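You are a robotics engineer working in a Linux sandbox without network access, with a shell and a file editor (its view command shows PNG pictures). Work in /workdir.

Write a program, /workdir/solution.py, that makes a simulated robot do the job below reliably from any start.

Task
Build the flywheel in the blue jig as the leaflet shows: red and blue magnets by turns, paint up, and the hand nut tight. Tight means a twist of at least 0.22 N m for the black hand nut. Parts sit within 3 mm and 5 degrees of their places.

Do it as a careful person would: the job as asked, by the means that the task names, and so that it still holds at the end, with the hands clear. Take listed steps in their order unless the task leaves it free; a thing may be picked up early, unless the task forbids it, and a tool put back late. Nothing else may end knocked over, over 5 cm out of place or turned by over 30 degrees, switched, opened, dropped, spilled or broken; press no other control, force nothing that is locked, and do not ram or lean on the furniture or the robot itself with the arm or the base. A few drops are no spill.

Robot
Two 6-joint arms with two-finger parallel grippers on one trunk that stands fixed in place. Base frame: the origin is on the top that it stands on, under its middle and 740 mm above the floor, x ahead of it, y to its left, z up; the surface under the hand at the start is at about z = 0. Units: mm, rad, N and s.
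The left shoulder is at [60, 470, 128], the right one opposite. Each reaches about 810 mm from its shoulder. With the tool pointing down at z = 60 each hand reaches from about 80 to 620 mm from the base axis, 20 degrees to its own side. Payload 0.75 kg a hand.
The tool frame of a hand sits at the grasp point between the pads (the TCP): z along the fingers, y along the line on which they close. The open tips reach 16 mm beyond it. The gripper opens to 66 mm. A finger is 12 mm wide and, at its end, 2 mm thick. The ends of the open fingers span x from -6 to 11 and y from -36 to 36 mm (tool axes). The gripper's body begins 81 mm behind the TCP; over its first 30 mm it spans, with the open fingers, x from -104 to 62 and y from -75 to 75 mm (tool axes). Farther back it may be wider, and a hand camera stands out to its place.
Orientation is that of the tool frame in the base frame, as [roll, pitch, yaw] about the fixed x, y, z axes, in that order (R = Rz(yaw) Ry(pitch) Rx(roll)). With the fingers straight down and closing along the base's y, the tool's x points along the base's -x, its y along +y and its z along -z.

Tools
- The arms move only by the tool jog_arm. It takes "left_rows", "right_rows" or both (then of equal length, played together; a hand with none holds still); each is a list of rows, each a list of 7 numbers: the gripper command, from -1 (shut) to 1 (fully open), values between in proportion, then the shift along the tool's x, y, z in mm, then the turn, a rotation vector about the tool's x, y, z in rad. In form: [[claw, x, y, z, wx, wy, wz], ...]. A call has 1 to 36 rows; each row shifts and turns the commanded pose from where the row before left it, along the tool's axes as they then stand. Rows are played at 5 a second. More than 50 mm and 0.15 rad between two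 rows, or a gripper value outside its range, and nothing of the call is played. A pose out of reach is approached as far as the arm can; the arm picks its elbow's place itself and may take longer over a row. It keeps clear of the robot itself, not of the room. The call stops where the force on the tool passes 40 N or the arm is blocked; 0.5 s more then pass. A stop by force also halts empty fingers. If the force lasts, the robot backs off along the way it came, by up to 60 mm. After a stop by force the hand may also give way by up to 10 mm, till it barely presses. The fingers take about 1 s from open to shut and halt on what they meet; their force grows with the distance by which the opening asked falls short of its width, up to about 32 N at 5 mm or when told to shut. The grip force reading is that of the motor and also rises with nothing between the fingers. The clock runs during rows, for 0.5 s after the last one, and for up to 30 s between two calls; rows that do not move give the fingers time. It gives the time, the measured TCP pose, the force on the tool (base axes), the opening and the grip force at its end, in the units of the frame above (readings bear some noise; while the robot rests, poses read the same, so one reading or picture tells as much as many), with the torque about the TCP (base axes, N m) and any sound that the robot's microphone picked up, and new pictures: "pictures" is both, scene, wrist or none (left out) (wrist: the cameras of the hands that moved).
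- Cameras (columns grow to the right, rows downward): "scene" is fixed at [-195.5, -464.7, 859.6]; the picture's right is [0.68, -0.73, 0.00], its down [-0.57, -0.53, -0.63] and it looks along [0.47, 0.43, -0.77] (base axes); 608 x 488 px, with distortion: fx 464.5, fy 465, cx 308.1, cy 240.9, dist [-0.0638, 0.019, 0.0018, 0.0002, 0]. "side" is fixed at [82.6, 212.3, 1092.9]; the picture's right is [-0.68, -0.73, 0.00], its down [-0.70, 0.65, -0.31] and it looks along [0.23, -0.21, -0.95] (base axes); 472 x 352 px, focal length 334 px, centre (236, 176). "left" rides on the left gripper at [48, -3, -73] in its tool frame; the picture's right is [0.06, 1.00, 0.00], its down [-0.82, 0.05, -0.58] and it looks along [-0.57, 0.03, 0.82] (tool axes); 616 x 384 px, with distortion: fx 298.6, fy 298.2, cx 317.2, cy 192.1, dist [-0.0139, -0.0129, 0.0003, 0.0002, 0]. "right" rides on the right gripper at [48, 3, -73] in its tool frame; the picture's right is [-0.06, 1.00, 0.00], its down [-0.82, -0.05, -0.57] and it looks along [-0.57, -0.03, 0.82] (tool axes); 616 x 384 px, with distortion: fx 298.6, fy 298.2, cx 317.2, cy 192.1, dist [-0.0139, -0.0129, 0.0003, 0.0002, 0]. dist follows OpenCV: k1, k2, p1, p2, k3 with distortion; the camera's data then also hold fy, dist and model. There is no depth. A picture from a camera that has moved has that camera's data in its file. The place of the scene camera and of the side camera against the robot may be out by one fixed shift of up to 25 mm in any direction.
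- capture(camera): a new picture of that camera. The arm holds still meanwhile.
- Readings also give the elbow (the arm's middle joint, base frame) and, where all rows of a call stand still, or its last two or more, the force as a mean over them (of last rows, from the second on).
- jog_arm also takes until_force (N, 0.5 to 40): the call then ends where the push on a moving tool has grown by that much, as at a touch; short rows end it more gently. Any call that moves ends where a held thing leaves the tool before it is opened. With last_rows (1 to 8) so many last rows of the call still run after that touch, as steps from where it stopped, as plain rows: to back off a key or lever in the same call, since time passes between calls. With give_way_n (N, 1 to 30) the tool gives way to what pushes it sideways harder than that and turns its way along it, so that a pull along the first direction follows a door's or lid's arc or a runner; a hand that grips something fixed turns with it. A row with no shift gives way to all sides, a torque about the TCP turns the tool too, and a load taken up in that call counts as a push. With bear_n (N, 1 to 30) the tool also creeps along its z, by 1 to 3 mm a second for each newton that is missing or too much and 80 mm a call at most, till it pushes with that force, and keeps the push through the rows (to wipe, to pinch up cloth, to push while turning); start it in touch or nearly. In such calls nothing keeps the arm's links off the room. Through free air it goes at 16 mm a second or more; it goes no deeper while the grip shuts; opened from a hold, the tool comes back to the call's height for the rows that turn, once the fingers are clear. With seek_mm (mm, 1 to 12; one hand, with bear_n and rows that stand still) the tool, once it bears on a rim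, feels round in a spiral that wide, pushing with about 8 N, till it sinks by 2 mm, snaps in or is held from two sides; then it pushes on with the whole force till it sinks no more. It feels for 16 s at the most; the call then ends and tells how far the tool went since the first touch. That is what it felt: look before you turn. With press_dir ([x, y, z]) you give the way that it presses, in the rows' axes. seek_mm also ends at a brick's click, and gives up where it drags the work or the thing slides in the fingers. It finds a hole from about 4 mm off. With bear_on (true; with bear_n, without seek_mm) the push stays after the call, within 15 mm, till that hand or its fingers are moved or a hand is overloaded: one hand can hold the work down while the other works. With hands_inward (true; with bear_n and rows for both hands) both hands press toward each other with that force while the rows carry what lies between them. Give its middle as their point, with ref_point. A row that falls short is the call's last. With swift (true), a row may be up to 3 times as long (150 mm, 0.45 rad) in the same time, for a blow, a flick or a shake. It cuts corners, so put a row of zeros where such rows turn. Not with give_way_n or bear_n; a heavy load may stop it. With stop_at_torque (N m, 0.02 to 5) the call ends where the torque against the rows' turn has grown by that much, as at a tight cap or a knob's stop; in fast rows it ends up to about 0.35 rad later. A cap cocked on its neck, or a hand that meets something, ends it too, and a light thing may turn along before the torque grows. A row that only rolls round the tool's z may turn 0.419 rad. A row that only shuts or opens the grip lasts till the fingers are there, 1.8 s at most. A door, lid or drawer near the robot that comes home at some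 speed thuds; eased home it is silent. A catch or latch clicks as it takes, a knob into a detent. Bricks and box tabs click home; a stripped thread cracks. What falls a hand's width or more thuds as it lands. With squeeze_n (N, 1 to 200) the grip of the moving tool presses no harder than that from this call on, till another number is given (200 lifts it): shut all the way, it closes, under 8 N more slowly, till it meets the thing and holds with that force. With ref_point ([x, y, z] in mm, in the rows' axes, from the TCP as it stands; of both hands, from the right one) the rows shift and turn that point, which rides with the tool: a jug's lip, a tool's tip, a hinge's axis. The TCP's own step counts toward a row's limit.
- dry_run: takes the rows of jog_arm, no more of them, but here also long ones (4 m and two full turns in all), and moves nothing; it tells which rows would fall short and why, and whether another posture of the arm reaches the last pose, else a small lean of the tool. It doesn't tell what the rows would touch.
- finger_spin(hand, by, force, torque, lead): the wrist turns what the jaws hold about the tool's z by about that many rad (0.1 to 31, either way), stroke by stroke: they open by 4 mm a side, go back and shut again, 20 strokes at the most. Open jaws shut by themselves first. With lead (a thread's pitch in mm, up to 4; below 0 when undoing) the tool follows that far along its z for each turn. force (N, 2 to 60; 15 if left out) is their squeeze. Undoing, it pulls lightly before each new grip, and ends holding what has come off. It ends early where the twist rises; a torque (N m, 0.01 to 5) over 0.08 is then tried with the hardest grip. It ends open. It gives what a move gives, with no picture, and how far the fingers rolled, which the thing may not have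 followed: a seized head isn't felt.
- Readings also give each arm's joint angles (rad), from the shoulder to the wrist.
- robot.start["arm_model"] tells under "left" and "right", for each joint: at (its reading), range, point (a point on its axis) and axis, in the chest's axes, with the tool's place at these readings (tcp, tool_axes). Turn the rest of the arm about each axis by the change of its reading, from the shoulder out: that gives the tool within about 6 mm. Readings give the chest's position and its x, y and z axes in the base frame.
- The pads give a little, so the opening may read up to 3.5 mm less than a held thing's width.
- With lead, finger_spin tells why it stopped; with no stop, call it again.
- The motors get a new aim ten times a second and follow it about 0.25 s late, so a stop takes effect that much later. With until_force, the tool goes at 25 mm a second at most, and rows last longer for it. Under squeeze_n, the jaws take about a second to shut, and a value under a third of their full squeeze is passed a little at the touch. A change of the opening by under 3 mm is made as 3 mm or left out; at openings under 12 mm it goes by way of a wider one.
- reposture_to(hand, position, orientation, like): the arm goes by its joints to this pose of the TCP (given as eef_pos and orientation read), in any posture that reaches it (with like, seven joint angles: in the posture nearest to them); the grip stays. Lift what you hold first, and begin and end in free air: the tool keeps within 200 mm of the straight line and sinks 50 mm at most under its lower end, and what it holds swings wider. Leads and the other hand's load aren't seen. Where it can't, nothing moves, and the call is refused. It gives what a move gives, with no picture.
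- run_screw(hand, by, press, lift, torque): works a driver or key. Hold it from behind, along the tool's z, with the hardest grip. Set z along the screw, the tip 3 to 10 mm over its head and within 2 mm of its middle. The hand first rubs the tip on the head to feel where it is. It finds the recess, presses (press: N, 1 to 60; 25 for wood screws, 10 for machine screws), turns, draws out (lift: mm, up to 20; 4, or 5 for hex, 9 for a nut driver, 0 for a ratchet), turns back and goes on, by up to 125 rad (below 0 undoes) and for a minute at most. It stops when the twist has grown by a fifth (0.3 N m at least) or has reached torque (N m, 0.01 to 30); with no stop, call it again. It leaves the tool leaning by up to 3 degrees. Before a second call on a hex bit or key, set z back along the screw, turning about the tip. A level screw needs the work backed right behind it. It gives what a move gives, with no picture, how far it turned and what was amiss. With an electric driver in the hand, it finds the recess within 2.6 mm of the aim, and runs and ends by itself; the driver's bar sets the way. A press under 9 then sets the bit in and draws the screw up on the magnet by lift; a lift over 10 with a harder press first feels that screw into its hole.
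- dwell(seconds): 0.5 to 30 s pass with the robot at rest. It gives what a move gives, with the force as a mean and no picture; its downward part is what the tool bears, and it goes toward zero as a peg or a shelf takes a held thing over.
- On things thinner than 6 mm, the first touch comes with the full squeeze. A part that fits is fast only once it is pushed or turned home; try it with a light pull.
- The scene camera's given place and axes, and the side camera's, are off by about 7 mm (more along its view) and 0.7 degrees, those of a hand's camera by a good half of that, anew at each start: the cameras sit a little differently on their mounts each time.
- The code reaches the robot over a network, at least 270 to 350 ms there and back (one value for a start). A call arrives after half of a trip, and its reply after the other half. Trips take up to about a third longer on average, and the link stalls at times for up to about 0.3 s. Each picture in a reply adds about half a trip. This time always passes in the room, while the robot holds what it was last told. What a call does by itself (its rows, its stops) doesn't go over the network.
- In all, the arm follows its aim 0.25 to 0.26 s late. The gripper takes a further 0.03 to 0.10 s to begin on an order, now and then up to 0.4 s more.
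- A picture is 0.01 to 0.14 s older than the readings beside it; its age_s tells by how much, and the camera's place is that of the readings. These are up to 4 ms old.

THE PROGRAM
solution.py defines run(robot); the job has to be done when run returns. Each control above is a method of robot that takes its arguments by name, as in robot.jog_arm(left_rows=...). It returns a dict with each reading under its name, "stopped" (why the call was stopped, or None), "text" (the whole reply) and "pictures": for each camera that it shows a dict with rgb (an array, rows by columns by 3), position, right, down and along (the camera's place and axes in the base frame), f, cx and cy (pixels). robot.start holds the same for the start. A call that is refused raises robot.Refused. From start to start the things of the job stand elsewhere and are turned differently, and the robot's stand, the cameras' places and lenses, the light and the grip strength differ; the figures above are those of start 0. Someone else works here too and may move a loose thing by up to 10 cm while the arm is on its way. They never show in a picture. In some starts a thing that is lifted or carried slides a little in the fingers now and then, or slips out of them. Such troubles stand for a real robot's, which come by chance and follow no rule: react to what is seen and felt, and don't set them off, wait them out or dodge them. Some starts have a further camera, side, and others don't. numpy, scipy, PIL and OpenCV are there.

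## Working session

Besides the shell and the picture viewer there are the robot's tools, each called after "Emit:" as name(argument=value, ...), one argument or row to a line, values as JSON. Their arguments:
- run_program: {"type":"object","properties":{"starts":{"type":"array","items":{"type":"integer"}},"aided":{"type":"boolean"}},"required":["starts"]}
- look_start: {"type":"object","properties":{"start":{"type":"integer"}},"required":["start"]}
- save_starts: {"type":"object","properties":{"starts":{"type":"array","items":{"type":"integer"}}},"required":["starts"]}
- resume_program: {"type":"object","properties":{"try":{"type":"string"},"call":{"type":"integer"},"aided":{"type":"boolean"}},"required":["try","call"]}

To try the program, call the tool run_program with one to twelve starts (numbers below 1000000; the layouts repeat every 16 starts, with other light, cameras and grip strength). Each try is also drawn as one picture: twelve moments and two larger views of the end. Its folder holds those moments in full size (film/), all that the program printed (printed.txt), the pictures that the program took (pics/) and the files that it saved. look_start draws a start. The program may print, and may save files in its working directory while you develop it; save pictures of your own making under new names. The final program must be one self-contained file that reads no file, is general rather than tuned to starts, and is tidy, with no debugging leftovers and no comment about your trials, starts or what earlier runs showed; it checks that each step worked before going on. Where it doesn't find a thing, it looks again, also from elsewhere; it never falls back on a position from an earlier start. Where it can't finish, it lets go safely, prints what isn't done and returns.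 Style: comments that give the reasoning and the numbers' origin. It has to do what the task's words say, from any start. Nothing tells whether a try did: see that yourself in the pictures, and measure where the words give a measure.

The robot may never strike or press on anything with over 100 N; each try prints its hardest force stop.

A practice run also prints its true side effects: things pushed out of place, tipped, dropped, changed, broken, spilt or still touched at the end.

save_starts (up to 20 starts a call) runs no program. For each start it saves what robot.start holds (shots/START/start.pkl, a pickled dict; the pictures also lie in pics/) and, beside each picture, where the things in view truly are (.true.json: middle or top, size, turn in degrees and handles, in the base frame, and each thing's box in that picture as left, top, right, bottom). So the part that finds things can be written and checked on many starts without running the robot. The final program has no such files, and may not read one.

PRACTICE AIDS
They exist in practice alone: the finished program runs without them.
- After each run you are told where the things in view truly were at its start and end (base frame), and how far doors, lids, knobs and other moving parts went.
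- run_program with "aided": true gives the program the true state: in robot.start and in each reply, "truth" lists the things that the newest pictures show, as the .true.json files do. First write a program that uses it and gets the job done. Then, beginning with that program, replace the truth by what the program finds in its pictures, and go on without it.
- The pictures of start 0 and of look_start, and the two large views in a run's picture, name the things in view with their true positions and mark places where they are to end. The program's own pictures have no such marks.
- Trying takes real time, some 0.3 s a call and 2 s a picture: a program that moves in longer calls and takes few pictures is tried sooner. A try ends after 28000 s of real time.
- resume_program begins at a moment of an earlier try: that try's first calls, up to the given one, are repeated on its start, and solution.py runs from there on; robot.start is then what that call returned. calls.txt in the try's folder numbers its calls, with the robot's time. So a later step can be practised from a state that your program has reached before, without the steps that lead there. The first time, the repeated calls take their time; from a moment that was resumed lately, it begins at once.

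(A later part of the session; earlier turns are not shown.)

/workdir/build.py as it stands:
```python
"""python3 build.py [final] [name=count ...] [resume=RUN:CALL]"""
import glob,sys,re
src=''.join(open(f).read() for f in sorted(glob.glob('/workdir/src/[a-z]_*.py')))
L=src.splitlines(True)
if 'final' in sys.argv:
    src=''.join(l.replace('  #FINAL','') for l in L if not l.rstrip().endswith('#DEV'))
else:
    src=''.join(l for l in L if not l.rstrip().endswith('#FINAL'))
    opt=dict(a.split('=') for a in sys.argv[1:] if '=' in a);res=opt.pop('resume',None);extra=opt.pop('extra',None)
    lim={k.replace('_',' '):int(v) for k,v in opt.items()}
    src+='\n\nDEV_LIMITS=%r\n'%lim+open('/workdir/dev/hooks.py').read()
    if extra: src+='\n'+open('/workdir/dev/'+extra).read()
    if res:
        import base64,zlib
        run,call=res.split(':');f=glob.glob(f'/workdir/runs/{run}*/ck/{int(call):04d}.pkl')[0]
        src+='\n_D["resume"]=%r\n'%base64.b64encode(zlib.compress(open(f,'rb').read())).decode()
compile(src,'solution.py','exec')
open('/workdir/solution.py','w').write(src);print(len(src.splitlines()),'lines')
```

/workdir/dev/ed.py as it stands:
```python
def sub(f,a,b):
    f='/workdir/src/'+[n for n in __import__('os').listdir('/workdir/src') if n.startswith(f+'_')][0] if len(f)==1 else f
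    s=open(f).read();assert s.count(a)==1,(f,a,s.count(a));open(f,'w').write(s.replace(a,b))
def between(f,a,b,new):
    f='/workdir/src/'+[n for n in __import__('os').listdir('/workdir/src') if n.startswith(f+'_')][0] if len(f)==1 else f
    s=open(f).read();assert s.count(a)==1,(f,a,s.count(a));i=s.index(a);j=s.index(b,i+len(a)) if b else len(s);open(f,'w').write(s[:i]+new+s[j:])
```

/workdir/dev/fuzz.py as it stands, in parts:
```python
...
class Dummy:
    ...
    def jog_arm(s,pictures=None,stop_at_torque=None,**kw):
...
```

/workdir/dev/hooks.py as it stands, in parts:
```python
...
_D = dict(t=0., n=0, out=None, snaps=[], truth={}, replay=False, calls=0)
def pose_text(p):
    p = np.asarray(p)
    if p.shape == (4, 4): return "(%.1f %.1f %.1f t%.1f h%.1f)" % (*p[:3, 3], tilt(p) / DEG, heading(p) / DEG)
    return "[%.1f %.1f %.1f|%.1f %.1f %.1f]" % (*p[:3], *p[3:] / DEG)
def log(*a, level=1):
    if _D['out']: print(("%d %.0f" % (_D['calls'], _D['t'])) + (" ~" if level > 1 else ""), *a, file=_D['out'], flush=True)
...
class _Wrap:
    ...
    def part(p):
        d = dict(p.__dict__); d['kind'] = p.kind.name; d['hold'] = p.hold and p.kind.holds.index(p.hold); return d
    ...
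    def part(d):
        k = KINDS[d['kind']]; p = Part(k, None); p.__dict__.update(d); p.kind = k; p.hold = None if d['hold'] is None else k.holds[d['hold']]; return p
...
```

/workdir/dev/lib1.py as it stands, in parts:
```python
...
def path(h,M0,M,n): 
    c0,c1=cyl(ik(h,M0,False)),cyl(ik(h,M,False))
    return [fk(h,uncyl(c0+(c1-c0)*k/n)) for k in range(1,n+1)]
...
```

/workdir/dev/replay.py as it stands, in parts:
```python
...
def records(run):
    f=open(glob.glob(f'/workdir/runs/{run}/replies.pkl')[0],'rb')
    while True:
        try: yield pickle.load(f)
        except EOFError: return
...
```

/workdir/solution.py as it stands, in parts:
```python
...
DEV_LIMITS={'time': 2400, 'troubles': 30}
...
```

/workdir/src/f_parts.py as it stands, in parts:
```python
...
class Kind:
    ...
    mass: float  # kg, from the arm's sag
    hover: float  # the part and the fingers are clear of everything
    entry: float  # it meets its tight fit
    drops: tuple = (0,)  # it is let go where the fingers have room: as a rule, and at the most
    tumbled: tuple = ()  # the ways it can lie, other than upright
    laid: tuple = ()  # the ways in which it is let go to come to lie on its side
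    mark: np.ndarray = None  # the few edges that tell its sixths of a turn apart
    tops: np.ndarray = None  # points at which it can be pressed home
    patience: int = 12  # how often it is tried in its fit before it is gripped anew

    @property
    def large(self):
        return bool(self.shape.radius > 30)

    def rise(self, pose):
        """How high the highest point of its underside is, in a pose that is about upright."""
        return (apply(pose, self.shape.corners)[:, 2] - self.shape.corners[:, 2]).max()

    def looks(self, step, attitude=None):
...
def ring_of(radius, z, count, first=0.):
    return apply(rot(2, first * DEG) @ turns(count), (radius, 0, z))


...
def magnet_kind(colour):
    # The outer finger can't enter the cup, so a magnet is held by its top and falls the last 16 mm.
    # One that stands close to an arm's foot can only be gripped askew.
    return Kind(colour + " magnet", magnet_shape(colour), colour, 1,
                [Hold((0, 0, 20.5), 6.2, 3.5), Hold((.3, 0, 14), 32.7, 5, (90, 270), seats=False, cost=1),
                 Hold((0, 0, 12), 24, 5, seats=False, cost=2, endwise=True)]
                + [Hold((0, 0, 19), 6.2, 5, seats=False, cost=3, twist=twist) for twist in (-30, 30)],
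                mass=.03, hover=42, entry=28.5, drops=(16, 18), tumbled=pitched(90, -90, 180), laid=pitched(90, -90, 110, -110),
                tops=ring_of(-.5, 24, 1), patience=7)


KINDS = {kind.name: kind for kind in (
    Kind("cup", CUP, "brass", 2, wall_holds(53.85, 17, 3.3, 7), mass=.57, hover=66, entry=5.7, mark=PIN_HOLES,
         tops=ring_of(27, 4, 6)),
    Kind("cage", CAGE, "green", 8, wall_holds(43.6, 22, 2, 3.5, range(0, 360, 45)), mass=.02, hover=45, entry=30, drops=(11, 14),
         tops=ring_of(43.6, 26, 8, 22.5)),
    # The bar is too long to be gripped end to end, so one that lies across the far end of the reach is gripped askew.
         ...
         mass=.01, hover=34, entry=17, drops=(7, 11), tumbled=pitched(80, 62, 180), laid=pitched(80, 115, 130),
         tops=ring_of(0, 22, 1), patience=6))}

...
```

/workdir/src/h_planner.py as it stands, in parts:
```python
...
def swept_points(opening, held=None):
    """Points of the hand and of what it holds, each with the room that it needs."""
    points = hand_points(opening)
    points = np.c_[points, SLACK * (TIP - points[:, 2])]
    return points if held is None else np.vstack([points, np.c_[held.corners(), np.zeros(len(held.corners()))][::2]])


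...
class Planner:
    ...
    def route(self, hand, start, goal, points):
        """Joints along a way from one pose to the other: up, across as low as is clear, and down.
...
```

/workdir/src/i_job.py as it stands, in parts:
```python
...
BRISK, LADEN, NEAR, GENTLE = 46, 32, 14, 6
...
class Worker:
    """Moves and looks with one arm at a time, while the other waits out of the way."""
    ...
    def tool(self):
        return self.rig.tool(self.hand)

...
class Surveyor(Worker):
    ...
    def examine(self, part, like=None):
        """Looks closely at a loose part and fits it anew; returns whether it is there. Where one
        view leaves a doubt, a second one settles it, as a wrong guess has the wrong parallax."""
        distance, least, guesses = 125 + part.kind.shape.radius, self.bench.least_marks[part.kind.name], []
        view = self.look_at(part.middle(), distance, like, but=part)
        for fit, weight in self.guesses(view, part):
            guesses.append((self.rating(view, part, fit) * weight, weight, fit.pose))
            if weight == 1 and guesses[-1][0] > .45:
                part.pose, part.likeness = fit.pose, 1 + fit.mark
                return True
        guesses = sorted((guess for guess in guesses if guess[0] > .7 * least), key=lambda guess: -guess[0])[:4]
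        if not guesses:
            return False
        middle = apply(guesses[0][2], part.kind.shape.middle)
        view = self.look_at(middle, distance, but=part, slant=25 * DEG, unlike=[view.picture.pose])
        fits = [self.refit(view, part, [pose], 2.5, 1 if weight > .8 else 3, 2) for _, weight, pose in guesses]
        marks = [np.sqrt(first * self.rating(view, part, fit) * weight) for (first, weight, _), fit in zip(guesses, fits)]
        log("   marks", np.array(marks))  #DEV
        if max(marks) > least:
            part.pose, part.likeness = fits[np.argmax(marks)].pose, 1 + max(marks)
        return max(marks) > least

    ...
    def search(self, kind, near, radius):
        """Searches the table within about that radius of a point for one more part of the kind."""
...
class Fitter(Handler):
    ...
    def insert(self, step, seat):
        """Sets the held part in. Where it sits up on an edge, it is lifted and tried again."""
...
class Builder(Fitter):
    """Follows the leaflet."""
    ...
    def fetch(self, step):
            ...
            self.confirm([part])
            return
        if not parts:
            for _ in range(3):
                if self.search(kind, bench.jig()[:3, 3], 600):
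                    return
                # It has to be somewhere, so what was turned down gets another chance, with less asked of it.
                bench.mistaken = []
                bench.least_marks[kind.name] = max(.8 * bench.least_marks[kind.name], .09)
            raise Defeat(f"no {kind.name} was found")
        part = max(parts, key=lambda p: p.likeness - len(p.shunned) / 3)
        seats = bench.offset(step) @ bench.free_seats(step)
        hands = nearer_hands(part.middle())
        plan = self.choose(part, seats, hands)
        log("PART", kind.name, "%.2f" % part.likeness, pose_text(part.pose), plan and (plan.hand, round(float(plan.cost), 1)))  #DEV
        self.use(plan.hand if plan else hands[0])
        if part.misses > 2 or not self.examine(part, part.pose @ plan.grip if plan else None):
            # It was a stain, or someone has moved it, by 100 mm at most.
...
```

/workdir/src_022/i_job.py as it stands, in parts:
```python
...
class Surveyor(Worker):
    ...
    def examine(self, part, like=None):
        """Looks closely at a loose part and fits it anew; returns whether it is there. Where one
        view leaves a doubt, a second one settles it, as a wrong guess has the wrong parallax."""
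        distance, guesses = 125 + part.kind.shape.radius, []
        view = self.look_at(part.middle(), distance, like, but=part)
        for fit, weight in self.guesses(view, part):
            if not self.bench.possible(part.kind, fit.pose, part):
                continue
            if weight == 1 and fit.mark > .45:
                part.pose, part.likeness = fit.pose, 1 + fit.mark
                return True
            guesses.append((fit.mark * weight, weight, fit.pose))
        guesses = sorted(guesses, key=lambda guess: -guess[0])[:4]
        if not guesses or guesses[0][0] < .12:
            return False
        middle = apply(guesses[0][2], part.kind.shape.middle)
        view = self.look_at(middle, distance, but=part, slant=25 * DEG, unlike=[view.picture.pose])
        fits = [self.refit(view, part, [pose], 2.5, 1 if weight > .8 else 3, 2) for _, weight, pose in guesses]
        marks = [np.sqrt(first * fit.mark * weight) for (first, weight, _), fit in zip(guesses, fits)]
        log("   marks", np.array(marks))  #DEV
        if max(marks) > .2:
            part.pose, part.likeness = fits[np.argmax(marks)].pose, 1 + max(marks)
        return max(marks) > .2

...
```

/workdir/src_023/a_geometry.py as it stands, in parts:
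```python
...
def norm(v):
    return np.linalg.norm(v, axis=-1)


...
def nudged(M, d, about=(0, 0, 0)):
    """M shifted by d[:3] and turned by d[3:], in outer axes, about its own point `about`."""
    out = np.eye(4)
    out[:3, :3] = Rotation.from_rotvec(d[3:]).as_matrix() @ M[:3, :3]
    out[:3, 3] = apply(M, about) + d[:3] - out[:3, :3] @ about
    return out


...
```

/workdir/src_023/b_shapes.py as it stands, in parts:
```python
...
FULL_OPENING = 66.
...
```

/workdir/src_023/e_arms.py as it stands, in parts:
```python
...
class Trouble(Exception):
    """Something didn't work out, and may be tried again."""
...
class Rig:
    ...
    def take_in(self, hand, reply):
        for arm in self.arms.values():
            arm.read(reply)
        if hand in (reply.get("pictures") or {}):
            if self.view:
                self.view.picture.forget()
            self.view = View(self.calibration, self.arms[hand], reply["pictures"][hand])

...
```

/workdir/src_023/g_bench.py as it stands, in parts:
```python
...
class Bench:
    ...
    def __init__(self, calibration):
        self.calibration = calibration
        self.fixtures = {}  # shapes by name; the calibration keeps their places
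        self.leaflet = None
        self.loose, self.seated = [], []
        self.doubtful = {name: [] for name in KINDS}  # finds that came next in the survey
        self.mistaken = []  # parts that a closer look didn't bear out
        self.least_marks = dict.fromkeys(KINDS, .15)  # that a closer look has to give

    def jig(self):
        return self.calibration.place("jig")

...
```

```bash
cd /workdir/dev && export OMP_NUM_THREADS=1 && python3 - <<'E'
from ed import *
sub('g','''        self.least_marks = dict.fromkeys(KINDS, .15)  # that a closer look has to give
''','''        self.strictness = dict.fromkeys(KINDS, 1.)  # the share of a kind's least mark that a closer look has to give
''')
sub('i','''        distance, least, guesses = 125 + part.kind.shape.radius, self.bench.least_marks[part.kind.name], []
''','''        distance, guesses = 125 + part.kind.shape.radius, []
        least = part.kind.least_mark * self.bench.strictness[part.kind.name]
''')
sub('i','''                bench.least_marks[kind.name] = max(.8 * bench.least_marks[kind.name], .09)
''','''                bench.strictness[kind.name] = max(.85 * bench.strictness[kind.name], .7)
''')
sub('f','''    patience: int = 12  # how often it is tried in its fit before it is gripped anew
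''','''    patience: int = 12  # how often it is tried in its fit before it is gripped anew
    least_mark: float = .17  # between what a close look gives a real one and a look-alike
''')
sub('f','tops=ring_of(-.5, 24, 1), patience=7)','tops=ring_of(-.5, 24, 1), patience=7, least_mark=.22)')
sub('f','tops=ring_of(0, 22, 1), patience=6))}','tops=ring_of(0, 22, 1), patience=6, least_mark=.15))}')
E
cat > snd.py <<'E'
from replay import records
import glob,os,re,sys,collections
for run in sorted(glob.glob('/workdir/runs/'+sys.argv[1])):
    nm=os.path.basename(run);S=collections.Counter();mx=0;F=0
    for i,(n,k,r) in enumerate(records(nm)):
        for key in r:
            if 'sound' in key and r[key]: S[str(r[key])[:60]]+=1
        for h in ('left','right'):
            mx=max(mx,abs(r[h+'_moment'][2]))
            F=max(F,sum(x*x for x in r[h+'_contact_force'])**.5)
    print(nm,'max twist %.2f force %.0f'%(mx,F),dict(S),flush=True)
print(r.keys())
E
python3 snd.py '023_*'; grep -h "turned" ../runs/023_start129/out.txt | grep -v truth
```

```text
023_start129 max twist 0.59 force 29 {}
023_start130 max twist 0.30 force 23 {}
023_start132 max twist 0.56 force 28 {}
023_start133 max twist 0.61 force 29 {}
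023_start134 max twist 0.65 force 28 {}
023_start135 max twist 0.32 force 29 {}
023_start138 max twist 0.60 force 26 {}
023_start139 max twist 0.56 force 30 {}
023_start140 max twist 0.57 force 27 {}
023_start141 max twist 0.60 force 26 {}
023_start142 max twist 0.57 force 29 {}
023_start143 max twist 0.58 force 28 {}
dict_keys(['stopped', 'text', 'time_s', 'left_eef_pos', 'left_orientation', 'left_contact_force', 'left_moment', 'left_grip_width', 'left_gripper_force', 'left_joint angles', 'left_elbow', 'right_eef_pos', 'right_orientation', 'right_contact_force', 'right_moment', 'right_grip_width', 'right_gripper_force', 'right_joint angles', 'right_elbow', "left joints allow a turn about the tool's z of", 'chest position', 'chest axes', 'truth', 'pictures'])
367 1161    turned 5.24 twist 0.02
372 1175    turned 5.22 twist 0.09
377 1186    turned 5.25 twist 0.03
382 1198    turned 5.23 twist 0.08
387 1212    turned 5.23 twist 0.12
392 1231    turned 5.23 twist 0.08
427 1279    turned 2.27 twist 0.48
437 1292    turned 0.07 twist 0.59
```

```bash
cd /workdir/dev && export OMP_NUM_THREADS=1 && python3 - <<'E'
from replay import records
import glob,os,re,sys,collections
S=collections.Counter()
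for run in sorted(glob.glob('/workdir/runs/023_*'))[:12]:
    nm=os.path.basename(run)
    for i,(n,k,r) in enumerate(records(nm)):
        if not i: continue
        for l in r['text'].split('\n'):
            if re.search('sound|heard|crack|thud|click',l): S[(nm[9:],re.sub(r'[\d.]+','#',l)[:90])]+=1
for k,v in S.items(): print(k,v)
E
awk '$1>=392 && $1<=440' ../runs/023_start129/out.txt | grep -E "twist|truth" | cut -c1-110 | awk 'NR%2==1' | head -50
```

```text
392 1231    turned 5.23 twist 0.08
399 1244 ~    twist 0.22 q6 -0.903
401 1247 ~    twist 0.33 q6 -0.862
403 1249 ~    twist 0.33 q6 -0.814
405 1252 ~    twist 0.38 q6 -0.764
407 1254 ~    twist 0.43 q6 -0.713
409 1256 ~    twist 0.36 q6 -0.668
411 1259 ~    twist 0.38 q6 -0.618
413 1262 ~    twist 0.36 q6 -0.571
415 1264 ~    twist 0.40 q6 -0.522
417 1266 ~    twist 0.43 q6 -0.473
419 1269 ~    twist 0.42 q6 -0.433
421 1271 ~    twist 0.46 q6 -0.380
423 1274 ~       truth blue magnet [237.0, -172.0, 48.0] yaw -137.0 tilt 0
424 1275 ~    twist 0.47 q6 -0.304
426 1278 ~    twist 0.55 q6 -0.259
427 1279    turned 2.27 twist 0.48
434 1288 ~    twist 0.03 q6 -2.298
436 1291 ~    twist 0.44 q6 -2.283
437 1292    turned 0.07 twist 0.59
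```

```bash
cd /workdir/runs && for f in 01[4-9]_*/out.txt 02*/out.txt; do awk -v f=$(dirname $f) '/PART /{k=$4" "$5} /TROUBLE.*left the tool/{print f,$1,$2,k,"LEFT"} /TROUBLE.*has gone/{print f,$1,$2,k,"GONE"}' $f; done; echo; for f in 02[23]*/out.txt; do awk -v f=$(dirname $f) '/PART /{k=$4" "$5} /grip [0-9]/{n=0} /feel.*\*/{n++; if(n>1) print f,$1,k,$0}' $f | cut -c1-130; done | head -70
```

```text
014_start10 141 470 liner (420.9 GONE
014_start12 231 659 bar (462.9 LEFT
018_start104 30 160 cup 0.53 GONE
018_start109 50 245 hub 0.59 LEFT
018_start111 399 1249 blue magnet LEFT
018_start97 58 248 hub 0.67 LEFT
018_start97 118 439 rivet 0.62 GONE
022_start113 99 388 rivet 0.57 LEFT
022_start115 162 612 rivet 1.20 GONE
022_start116 88 336 rivet 0.65 GONE
022_start126 40 198 cup 0.62 LEFT
023_start129 334 1057 bar 0.71 LEFT
023_start141 30 171 cup 0.60 GONE

022_start112 115 rivet 0.57 115 394    feel 0.76 1.00 [1.6 -0.4 -1.1|2.3 9.9 -1.6] *
022_start112 117 rivet 0.57 117 399    feel 0.77 1.00 [0.9 -0.1 -0.2|0.6 7.3 -0.4] *
022_start114 75 rivet 1.22 75 321    feel 0.67 1.00 [-2.5 -2.0 -0.2|-0.1 -18.9 0.4] *
022_start115 385 liner 0.71 385 1340    feel 0.77 0.82 [0.2 0.3 -2.8|-3.6 2.6 0.2] *
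022_start118 154 cage 0.56 154 531    feel 0.71 0.55 [-0.4 0.3 -2.6|-3.2 0.1 0.6] *
022_start119 38 cup 0.58 38 194    feel 0.74 0.78 [2.0 -0.8 6.9|1.6 0.1 -2.7] *
022_start119 158 cage 0.60 158 554    feel 0.65 0.60 [0.0 0.1 -0.3|-0.6 -0.2 1.4] *
022_start121 83 rivet 0.67 83 316    feel 0.78 1.00 [-2.1 -0.3 -1.7|0.2 -13.2 0.1] *
022_start121 84 rivet 0.67 84 318    feel 0.76 1.00 [-2.2 -0.4 -1.6|0.3 -13.5 0.1] *
022_start121 87 rivet 0.67 87 324    feel 0.77 1.00 [-1.7 -0.0 -1.6|0.0 -10.7 -0.1] *
022_start121 88 rivet 0.67 88 326    feel 0.76 1.00 [-2.0 -0.0 -1.4|-0.4 -12.0 -0.3] *
022_start121 179 cage 0.53 179 605    feel 0.61 0.57 [0.4 0.1 -1.9|-2.1 -0.0 -0.4] *
022_start125 513 liner 0.73 513 1913    feel 0.57 0.85 [-0.1 0.3 0.2|-0.6 -1.4 -0.1] *
022_start126 62 cup 1.45 62 274    feel 0.80 0.78 [1.0 0.4 3.0|0.8 -1.9 0.2] *
023_start130 70 rivet 0.74 70 288    feel 0.63 1.00 [0.1 -0.2 0.8|0.9 -13.4 0.3] *
023_start130 71 rivet 0.74 71 290    feel 0.77 1.00 [-0.3 -0.2 -0.1|0.0 -17.5 0.0] *
023_start130 72 rivet 0.74 72 293    feel 0.62 1.00 [3.9 0.5 -0.4|-3.4 5.3 0.6] *
023_start130 73 rivet 0.74 73 295    feel 0.67 1.00 [-1.7 -0.3 -0.7|1.6 -13.6 0.3] *
023_start130 76 rivet 0.74 76 300    feel 0.58 1.00 [0.3 0.1 -0.4|-0.3 1.0 -0.1] *
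023_start132 297 liner 0.68 297 984    feel 0.77 0.62 [0.9 1.6 -6.0|-7.7 0.4 0.1] *
023_start133 136 rivet 0.65 136 501    feel 0.74 1.00 [1.2 0.3 -0.7|-1.8 4.5 0.3] *
023_start134 112 rivet 0.71 112 407    feel 0.83 1.00 [1.3 0.1 -0.4|-0.3 8.4 0.1] *
023_start138 293 liner 0.70 293 962    feel 0.70 0.52 [0.2 -1.4 -7.2|8.3 0.8 0.1] *
023_start139 223 cage 0.61 223 852    feel 0.46 0.56 [1.0 0.6 -6.9|-10.6 0.6 0.2] *
023_start139 224 cage 0.61 224 855    feel 0.47 0.57 [0.9 0.6 -7.5|-11.1 0.7 0.3] *
023_start139 237 cage 0.61 237 893    feel 0.51 0.65 [0.2 0.3 -2.3|-2.8 -0.3 -0.3] *
023_start141 334 liner 0.68 334 1085    feel 0.67 0.72 [0.8 -1.4 -6.1|7.6 -0.8 -0.1] *
023_start142 285 blue magnet 285 938    feel 0.72 1.00 [-0.0 0.2 -0.5|-1.3 -3.2 -0.4] *
023_start142 315 liner 0.71 315 1025    feel 0.64 0.65 [-0.2 0.6 1.7|-2.4 -0.6 -0.0] *
023_start143 297 liner 0.68 297 964    feel 0.81 0.56 [1.3 0.4 0.3|-1.7 4.1 -0.0] *
```

```bash
cd /workdir/runs && p(){ echo "== $1"; awk -v a=$2 '$1>=a-3 && $1<=a+2' $1/out.txt | grep -E "truth|TROUBLE|deliver|grip " | cut -c1-140; }; p 014_start12 231; p 018_start109 50; p 018_start111 399; p 018_start97 58; p 022_start113 99; p 022_start126 40; p 023_start129 334; cat ../dev/hooks.py
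```

```text
== 014_start12
230 656    grip 23.2 of 24.0 off [-0.0 1.0 -0.2|-0.0 0.0 -0.0] moved [0.2 -0.1 0.5|-0.1 0.0 0.2]
231 659 TROUBLE the arm stopped: stopped in row 6 (right hand): the held thing left the tool; the commanded pose is now the measured one
== 018_start109
49 242    grip 30.2 of 31.0
50 245 ~       truth flywheel hub [204.0, 26.0, 12.0] yaw -76.0 tilt 0
50 245 TROUBLE the arm stopped: stopped in row 6 (right hand): the held thing left the tool; the commanded pose is now the measured one
== 018_start111
397 1244    grip 4.9 of 6.2
398 1246    deliver ('cost 1.6', '(-34.2 34.2 35.5 t0.0 h135.0)')
399 1249 TROUBLE the arm stopped: stopped in row 6 (right hand): the held thing left the tool; the commanded pose is now the measured one
== 018_start97
55 241 ~       truth flywheel hub [270.0, -140.0, 76.0] yaw -87.0 tilt 1
56 244 ~       truth flywheel hub [271.0, -140.0, 76.0] yaw -90.0 tilt 0
57 246 ~       truth flywheel hub [271.0, -140.0, 64.0] yaw -90.0 tilt 0
58 248 ~       truth flywheel hub [270.0, -140.0, 46.0] yaw -89.0 tilt 0
58 248 TROUBLE the arm stopped: stopped in row 5 (right hand): the held thing left the tool; the commanded pose is now the measured one
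60 251 TROUBLE the arm stopped: stopped in row 5 (right hand): the force on the tool passed its limit at 62 N (the readings are from after t
== 022_start113
96 378 ~       truth steel rivet [293.0, -126.0, 33.0] yaw 74.0 tilt 0
99 388 TROUBLE the arm stopped: stopped in row 11 (right hand): the held thing left the tool; the commanded pose is now the measured one
== 022_start126
38 193    grip 3.5 of 3.3
39 195    deliver ('cost 0.2', '(0.0 0.0 30.0 t0.0 h0.0)')
40 198 TROUBLE the arm stopped: stopped in row 7 (right hand): the held thing left the tool; the commanded pose is now the measured one
== 023_start129
333 1054    grip 23.2 of 24.0
334 1057 TROUBLE the arm stopped: stopped in row 6 (right hand): the held thing left the tool; the commanded pose is now the measured one
# development hooks, appended to the program by build.py
import os, sys, time, pickle, traceback
np.set_printoptions(precision=2, suppress=True, linewidth=200)
_D = dict(t=0., n=0, out=None, snaps=[], truth={}, replay=False, calls=0)
def pose_text(p):
    p = np.asarray(p)
    if p.shape == (4, 4): return "(%.1f %.1f %.1f t%.1f h%.1f)" % (*p[:3, 3], tilt(p) / DEG, heading(p) / DEG)
    return "[%.1f %.1f %.1f|%.1f %.1f %.1f]" % (*p[:3], *p[3:] / DEG)
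def log(*a, level=1):
    if _D['out']: print(("%d %.0f" % (_D['calls'], _D['t'])) + (" ~" if level > 1 else ""), *a, file=_D['out'], flush=True)
def snap(tag, sighting, pose):
    if not _D['out'] or _D.get('nosnap'): return
    pic = sighting.picture; k = 2
    im = cv2.resize(pic.rgb[..., ::-1], None, fx=k, fy=k, interpolation=cv2.INTER_CUBIC)
    if pose is not None:
        uv = sighting.drawn(pose, sighting.edges(pose))[0]; uv = (uv[sighting.usable(uv)] + .5) * k - .5
        for u in uv: cv2.circle(im, (int(round(u[0])), int(round(u[1]))), 1, (255, 0, 255), -1)
        if len(uv):
            x0, y0 = np.maximum(uv.min(0) - 50, 0).astype(int); x1, y1 = (uv.max(0) + 50).astype(int); im = im[y0:y1, x0:x1]
    os.makedirs(_D['dir'] + '/snaps', exist_ok=True)
    cv2.imwrite(_D['dir'] + '/snaps/%04d_%s.jpg' % (_D['calls'], tag.replace(' ', '_')), im[::-1, ::-1], [cv2.IMWRITE_JPEG_QUALITY, 88])
def log_parts(job):
    for p in job.bench.loose: log("  part", p.kind.name, "%.2f" % p.likeness, pose_text(p.pose))
class _Wrap:
    def __init__(s, robot):
        s.robot, s.start, s.Refused = robot, robot.start, robot.Refused
        s.f = None if _D['replay'] else open('replies.pkl', 'wb')
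        if s.f: pickle.dump(('start', {}, robot.start), s.f)
    def __getattr__(s, name):
        def call(**kw):
            r = getattr(s.robot, name)(**kw); _D['calls'] += 1; _D['t'] = r.get('time_s', _D['t'])
            if s.f: pickle.dump((name, kw, r), s.f); s.f.flush()
            for t in r.get('truth') or []:
                key = (t['name'], *t['centre'], t.get('tilt'))
                if key not in _D['truth'] and _D['calls'] > 45: log("      truth", t['name'], t['centre'], 'yaw', t.get('yaw'), 'tilt', t.get('tilt'), level=2)
                _D['truth'][key] = 1
            return r
        return call
def dev_wrap(robot):
    if not _D['replay']: _D['out'] = open('out.txt', 'w'); _D['dir'] = '.'
    _D['c0'] = time.process_time()
    return _Wrap(robot)
def dev_end(job):
    log("END cpu %.0f" % (time.process_time() - _D['c0']))
    import resource
    print("t", _D['t'], "cpu %.0f" % (time.process_time() - _D['c0']), "MB", resource.getrusage(resource.RUSAGE_SELF).ru_maxrss // 1024)
def _state(job):
    c, b = job.rig.calibration, job.bench
    def part(p):
        d = dict(p.__dict__); d['kind'] = p.kind.name; d['hold'] = p.hold and p.kind.holds.index(p.hold); return d
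    return dict(calls=_D['calls'], cal=dict(c.__dict__), arms={h: dict(a.__dict__) for h, a in job.rig.arms.items()},
                fixtures=list(b.fixtures), leaflet=b.leaflet, lists={k: [part(p) for p in v] for k, v in b.__dict__.items() if isinstance(v, list)},
                doubtful={k: [part(p) for p in v] for k, v in b.doubtful.items()}, held=job.held and part(job.held), gripped=job.gripped and dict(job.gripped.__dict__),
                job={k: v for k, v in job.__dict__.items() if k not in ('robot', 'rig', 'bench', 'planner', 'held', 'gripped')})
def dev_checkpoint(job, troubled):
    if _D['t'] > DEV_LIMITS.get('time', 1e9): raise Defeat('dev: time')
    if troubled or _D['replay']: return
    os.makedirs('ck', exist_ok=True)
    try: pickle.dump(_state(job), open('ck/%04d.pkl' % _D['calls'], 'wb'))
    except Exception as e: log('no checkpoint', e)
def dev_load(job, s):
    def part(d):
        k = KINDS[d['kind']]; p = Part(k, None); p.__dict__.update(d); p.kind = k; p.hold = None if d['hold'] is None else k.holds[d['hold']]; return p
    job.rig.calibration.__dict__.update(s['cal']); _D['calls'] = s['calls']
    for h, a in job.rig.arms.items(): a.__dict__.update(s['arms'][h])
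    job.bench.fixtures = {n: {'jig': JIG, 'magnet rack': MAGNET_RACK, 'rivet rack': RIVET_RACK}[n] for n in s['fixtures']}
    job.bench.leaflet = s['leaflet']
    for k, v in s['lists'].items(): setattr(job.bench, k, [part(d) for d in v])
    job.bench.doubtful.update({k: [part(d) for d in v] for k, v in s.get('doubtful', {}).items()})
    job.held = s['held'] and part(s['held']); job.__dict__.update(s['job'])
    if s.get('gripped'): job.gripped = Fit(None); job.gripped.__dict__.update(s['gripped'])
def dev_resume(job):
    if 'state' in _D: s = _D['state']
    elif 'resume' in _D:
        import base64, zlib
        s = pickle.loads(zlib.decompress(base64.b64decode(_D['resume'])))
    else: return False
    dev_load(job, s); return True
def dev_trouble(trouble):
    log("TROUBLE", trouble); _D['troubles'] = _D.get('troubles', 0) + 1
    if _D['troubles'] > DEV_LIMITS.get('troubles', 12): raise Defeat("dev: too many troubles")
```

```bash
cd /workdir && cat >> dev/hooks.py <<'E'
if DEV_LIMITS.get('drops'):
    # practice for slips: the fingers are opened on the way, unknown to the job
    import random
    _travel, _dropped = Worker.travel, {}
    def _dropping(self, goal, opening=None, look=False):
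        if 'rnd' not in _D: _D['rnd'] = random.Random(int(abs(self.robot.start['right_eef_pos'][0]) * 1000) + DEV_LIMITS['drops'])
        rnd, held = _D['rnd'], self.held
        n = held and _dropped.get(held.kind.name, 0)
        if not held or rnd.random() > (.8, .2, 0)[min(n, 2)] or norm((goal - self.tool())[:2, 3]) < 60: return _travel(self, goal, opening, look)
        _dropped[held.kind.name] = n + 1
        arm = self.arm; sent = arm.sent
        steps = arm.steps(self.planner.route(self.hand, self.tool(), goal, swept_points(arm.opening, held)), LADEN)
        k = min(len(steps), max(4, int(rnd.uniform(.2, 1) * len(steps))))
        for step in steps[:k]: sent = sent @ nudged(np.eye(4), step)
        rows = np.c_[np.full(k, -1.), steps[:k]][-36:]; rows[-2:, 0] = 2 * (held.hold.width + 9) / FULL_OPENING - 1
        if k > 36: return _travel(self, goal, opening, look)
        arm.sent = sent
        self.rig.take_in(self.hand, self.robot.jog_arm(**{self.hand + '_rows': rows.tolist()}))
        log("DROP", held.kind.name, "row %d of %d" % (k, len(steps)), pose_text(self.tool() @ held.pose))
        raise Trouble("dev: dropped")
    Worker.travel = _dropping
E
cat build.py; grep -n "DEV_LIMITS" src/*.py | cut -c1-120
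```

```text
"""python3 build.py [final] [name=count ...] [resume=RUN:CALL]"""
import glob,sys,re
src=''.join(open(f).read() for f in sorted(glob.glob('/workdir/src/[a-z]_*.py')))
L=src.splitlines(True)
if 'final' in sys.argv:
    src=''.join(l.replace('  #FINAL','') for l in L if not l.rstrip().endswith('#DEV'))
else:
    src=''.join(l for l in L if not l.rstrip().endswith('#FINAL'))
    opt=dict(a.split('=') for a in sys.argv[1:] if '=' in a);res=opt.pop('resume',None);extra=opt.pop('extra',None)
    lim={k.replace('_',' '):int(v) for k,v in opt.items()}
    src+='\n\nDEV_LIMITS=%r\n'%lim+open('/workdir/dev/hooks.py').read()
    if extra: src+='\n'+open('/workdir/dev/'+extra).read()
    if res:
        import base64,zlib
        run,call=res.split(':');f=glob.glob(f'/workdir/runs/{run}*/ck/{int(call):04d}.pkl')[0]
        src+='\n_D["resume"]=%r\n'%base64.b64encode(zlib.compress(open(f,'rb').read())).decode()
compile(src,'solution.py','exec')
open('/workdir/solution.py','w').write(src);print(len(src.splitlines()),'lines')
src/g_bench.py:68:        free = free[:max(DEV_LIMITS.get(step.name, 99) - len(taken), 0)]  #DEV
```

```bash
cd /workdir && python3 - <<'E'
import sys;sys.path.insert(0,'dev')
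from ed import *
sub('/workdir/dev/hooks.py',"        if not held or rnd.random() >","        if not held or not DEV_LIMITS.get('drops') or rnd.random() >")
open('/workdir/dev/x_full.py','w').write('''_build = Builder.build
def _b(self):
    y = self.bench.jig()[1, 3]
    if y < -170 or y > 40:
        for k in ('drops', 'rivet', 'red magnet', 'blue magnet'): DEV_LIMITS.pop(k, None)
    _build(self)
Builder.build = _b
''')
E
python3 build.py time=1900 troubles=40 drops=1 rivet=2 red_magnet=1 blue_magnet=1 extra=x_full.py && cp -r src src_024 && cd dev && export OMP_NUM_THREADS=1 && timeout 100 python3 fuzz.py 41 70 | tail -5
```

```text
2872 lines
built 10 8 0 48
built 11 8 0.1 41
built 2 8 0.1 43
Counter({'the arm stopped: force': 11, 'the red magnet has gone': 8, 'the nut has gone': 4, "the fingers didn't close on the nut": 3, "the fingers didn't close on the red magnet": 2, "the red magnet won't go in": 2, 'the cage has gone': 1, "the fingers didn't close on the liner": 1})
```

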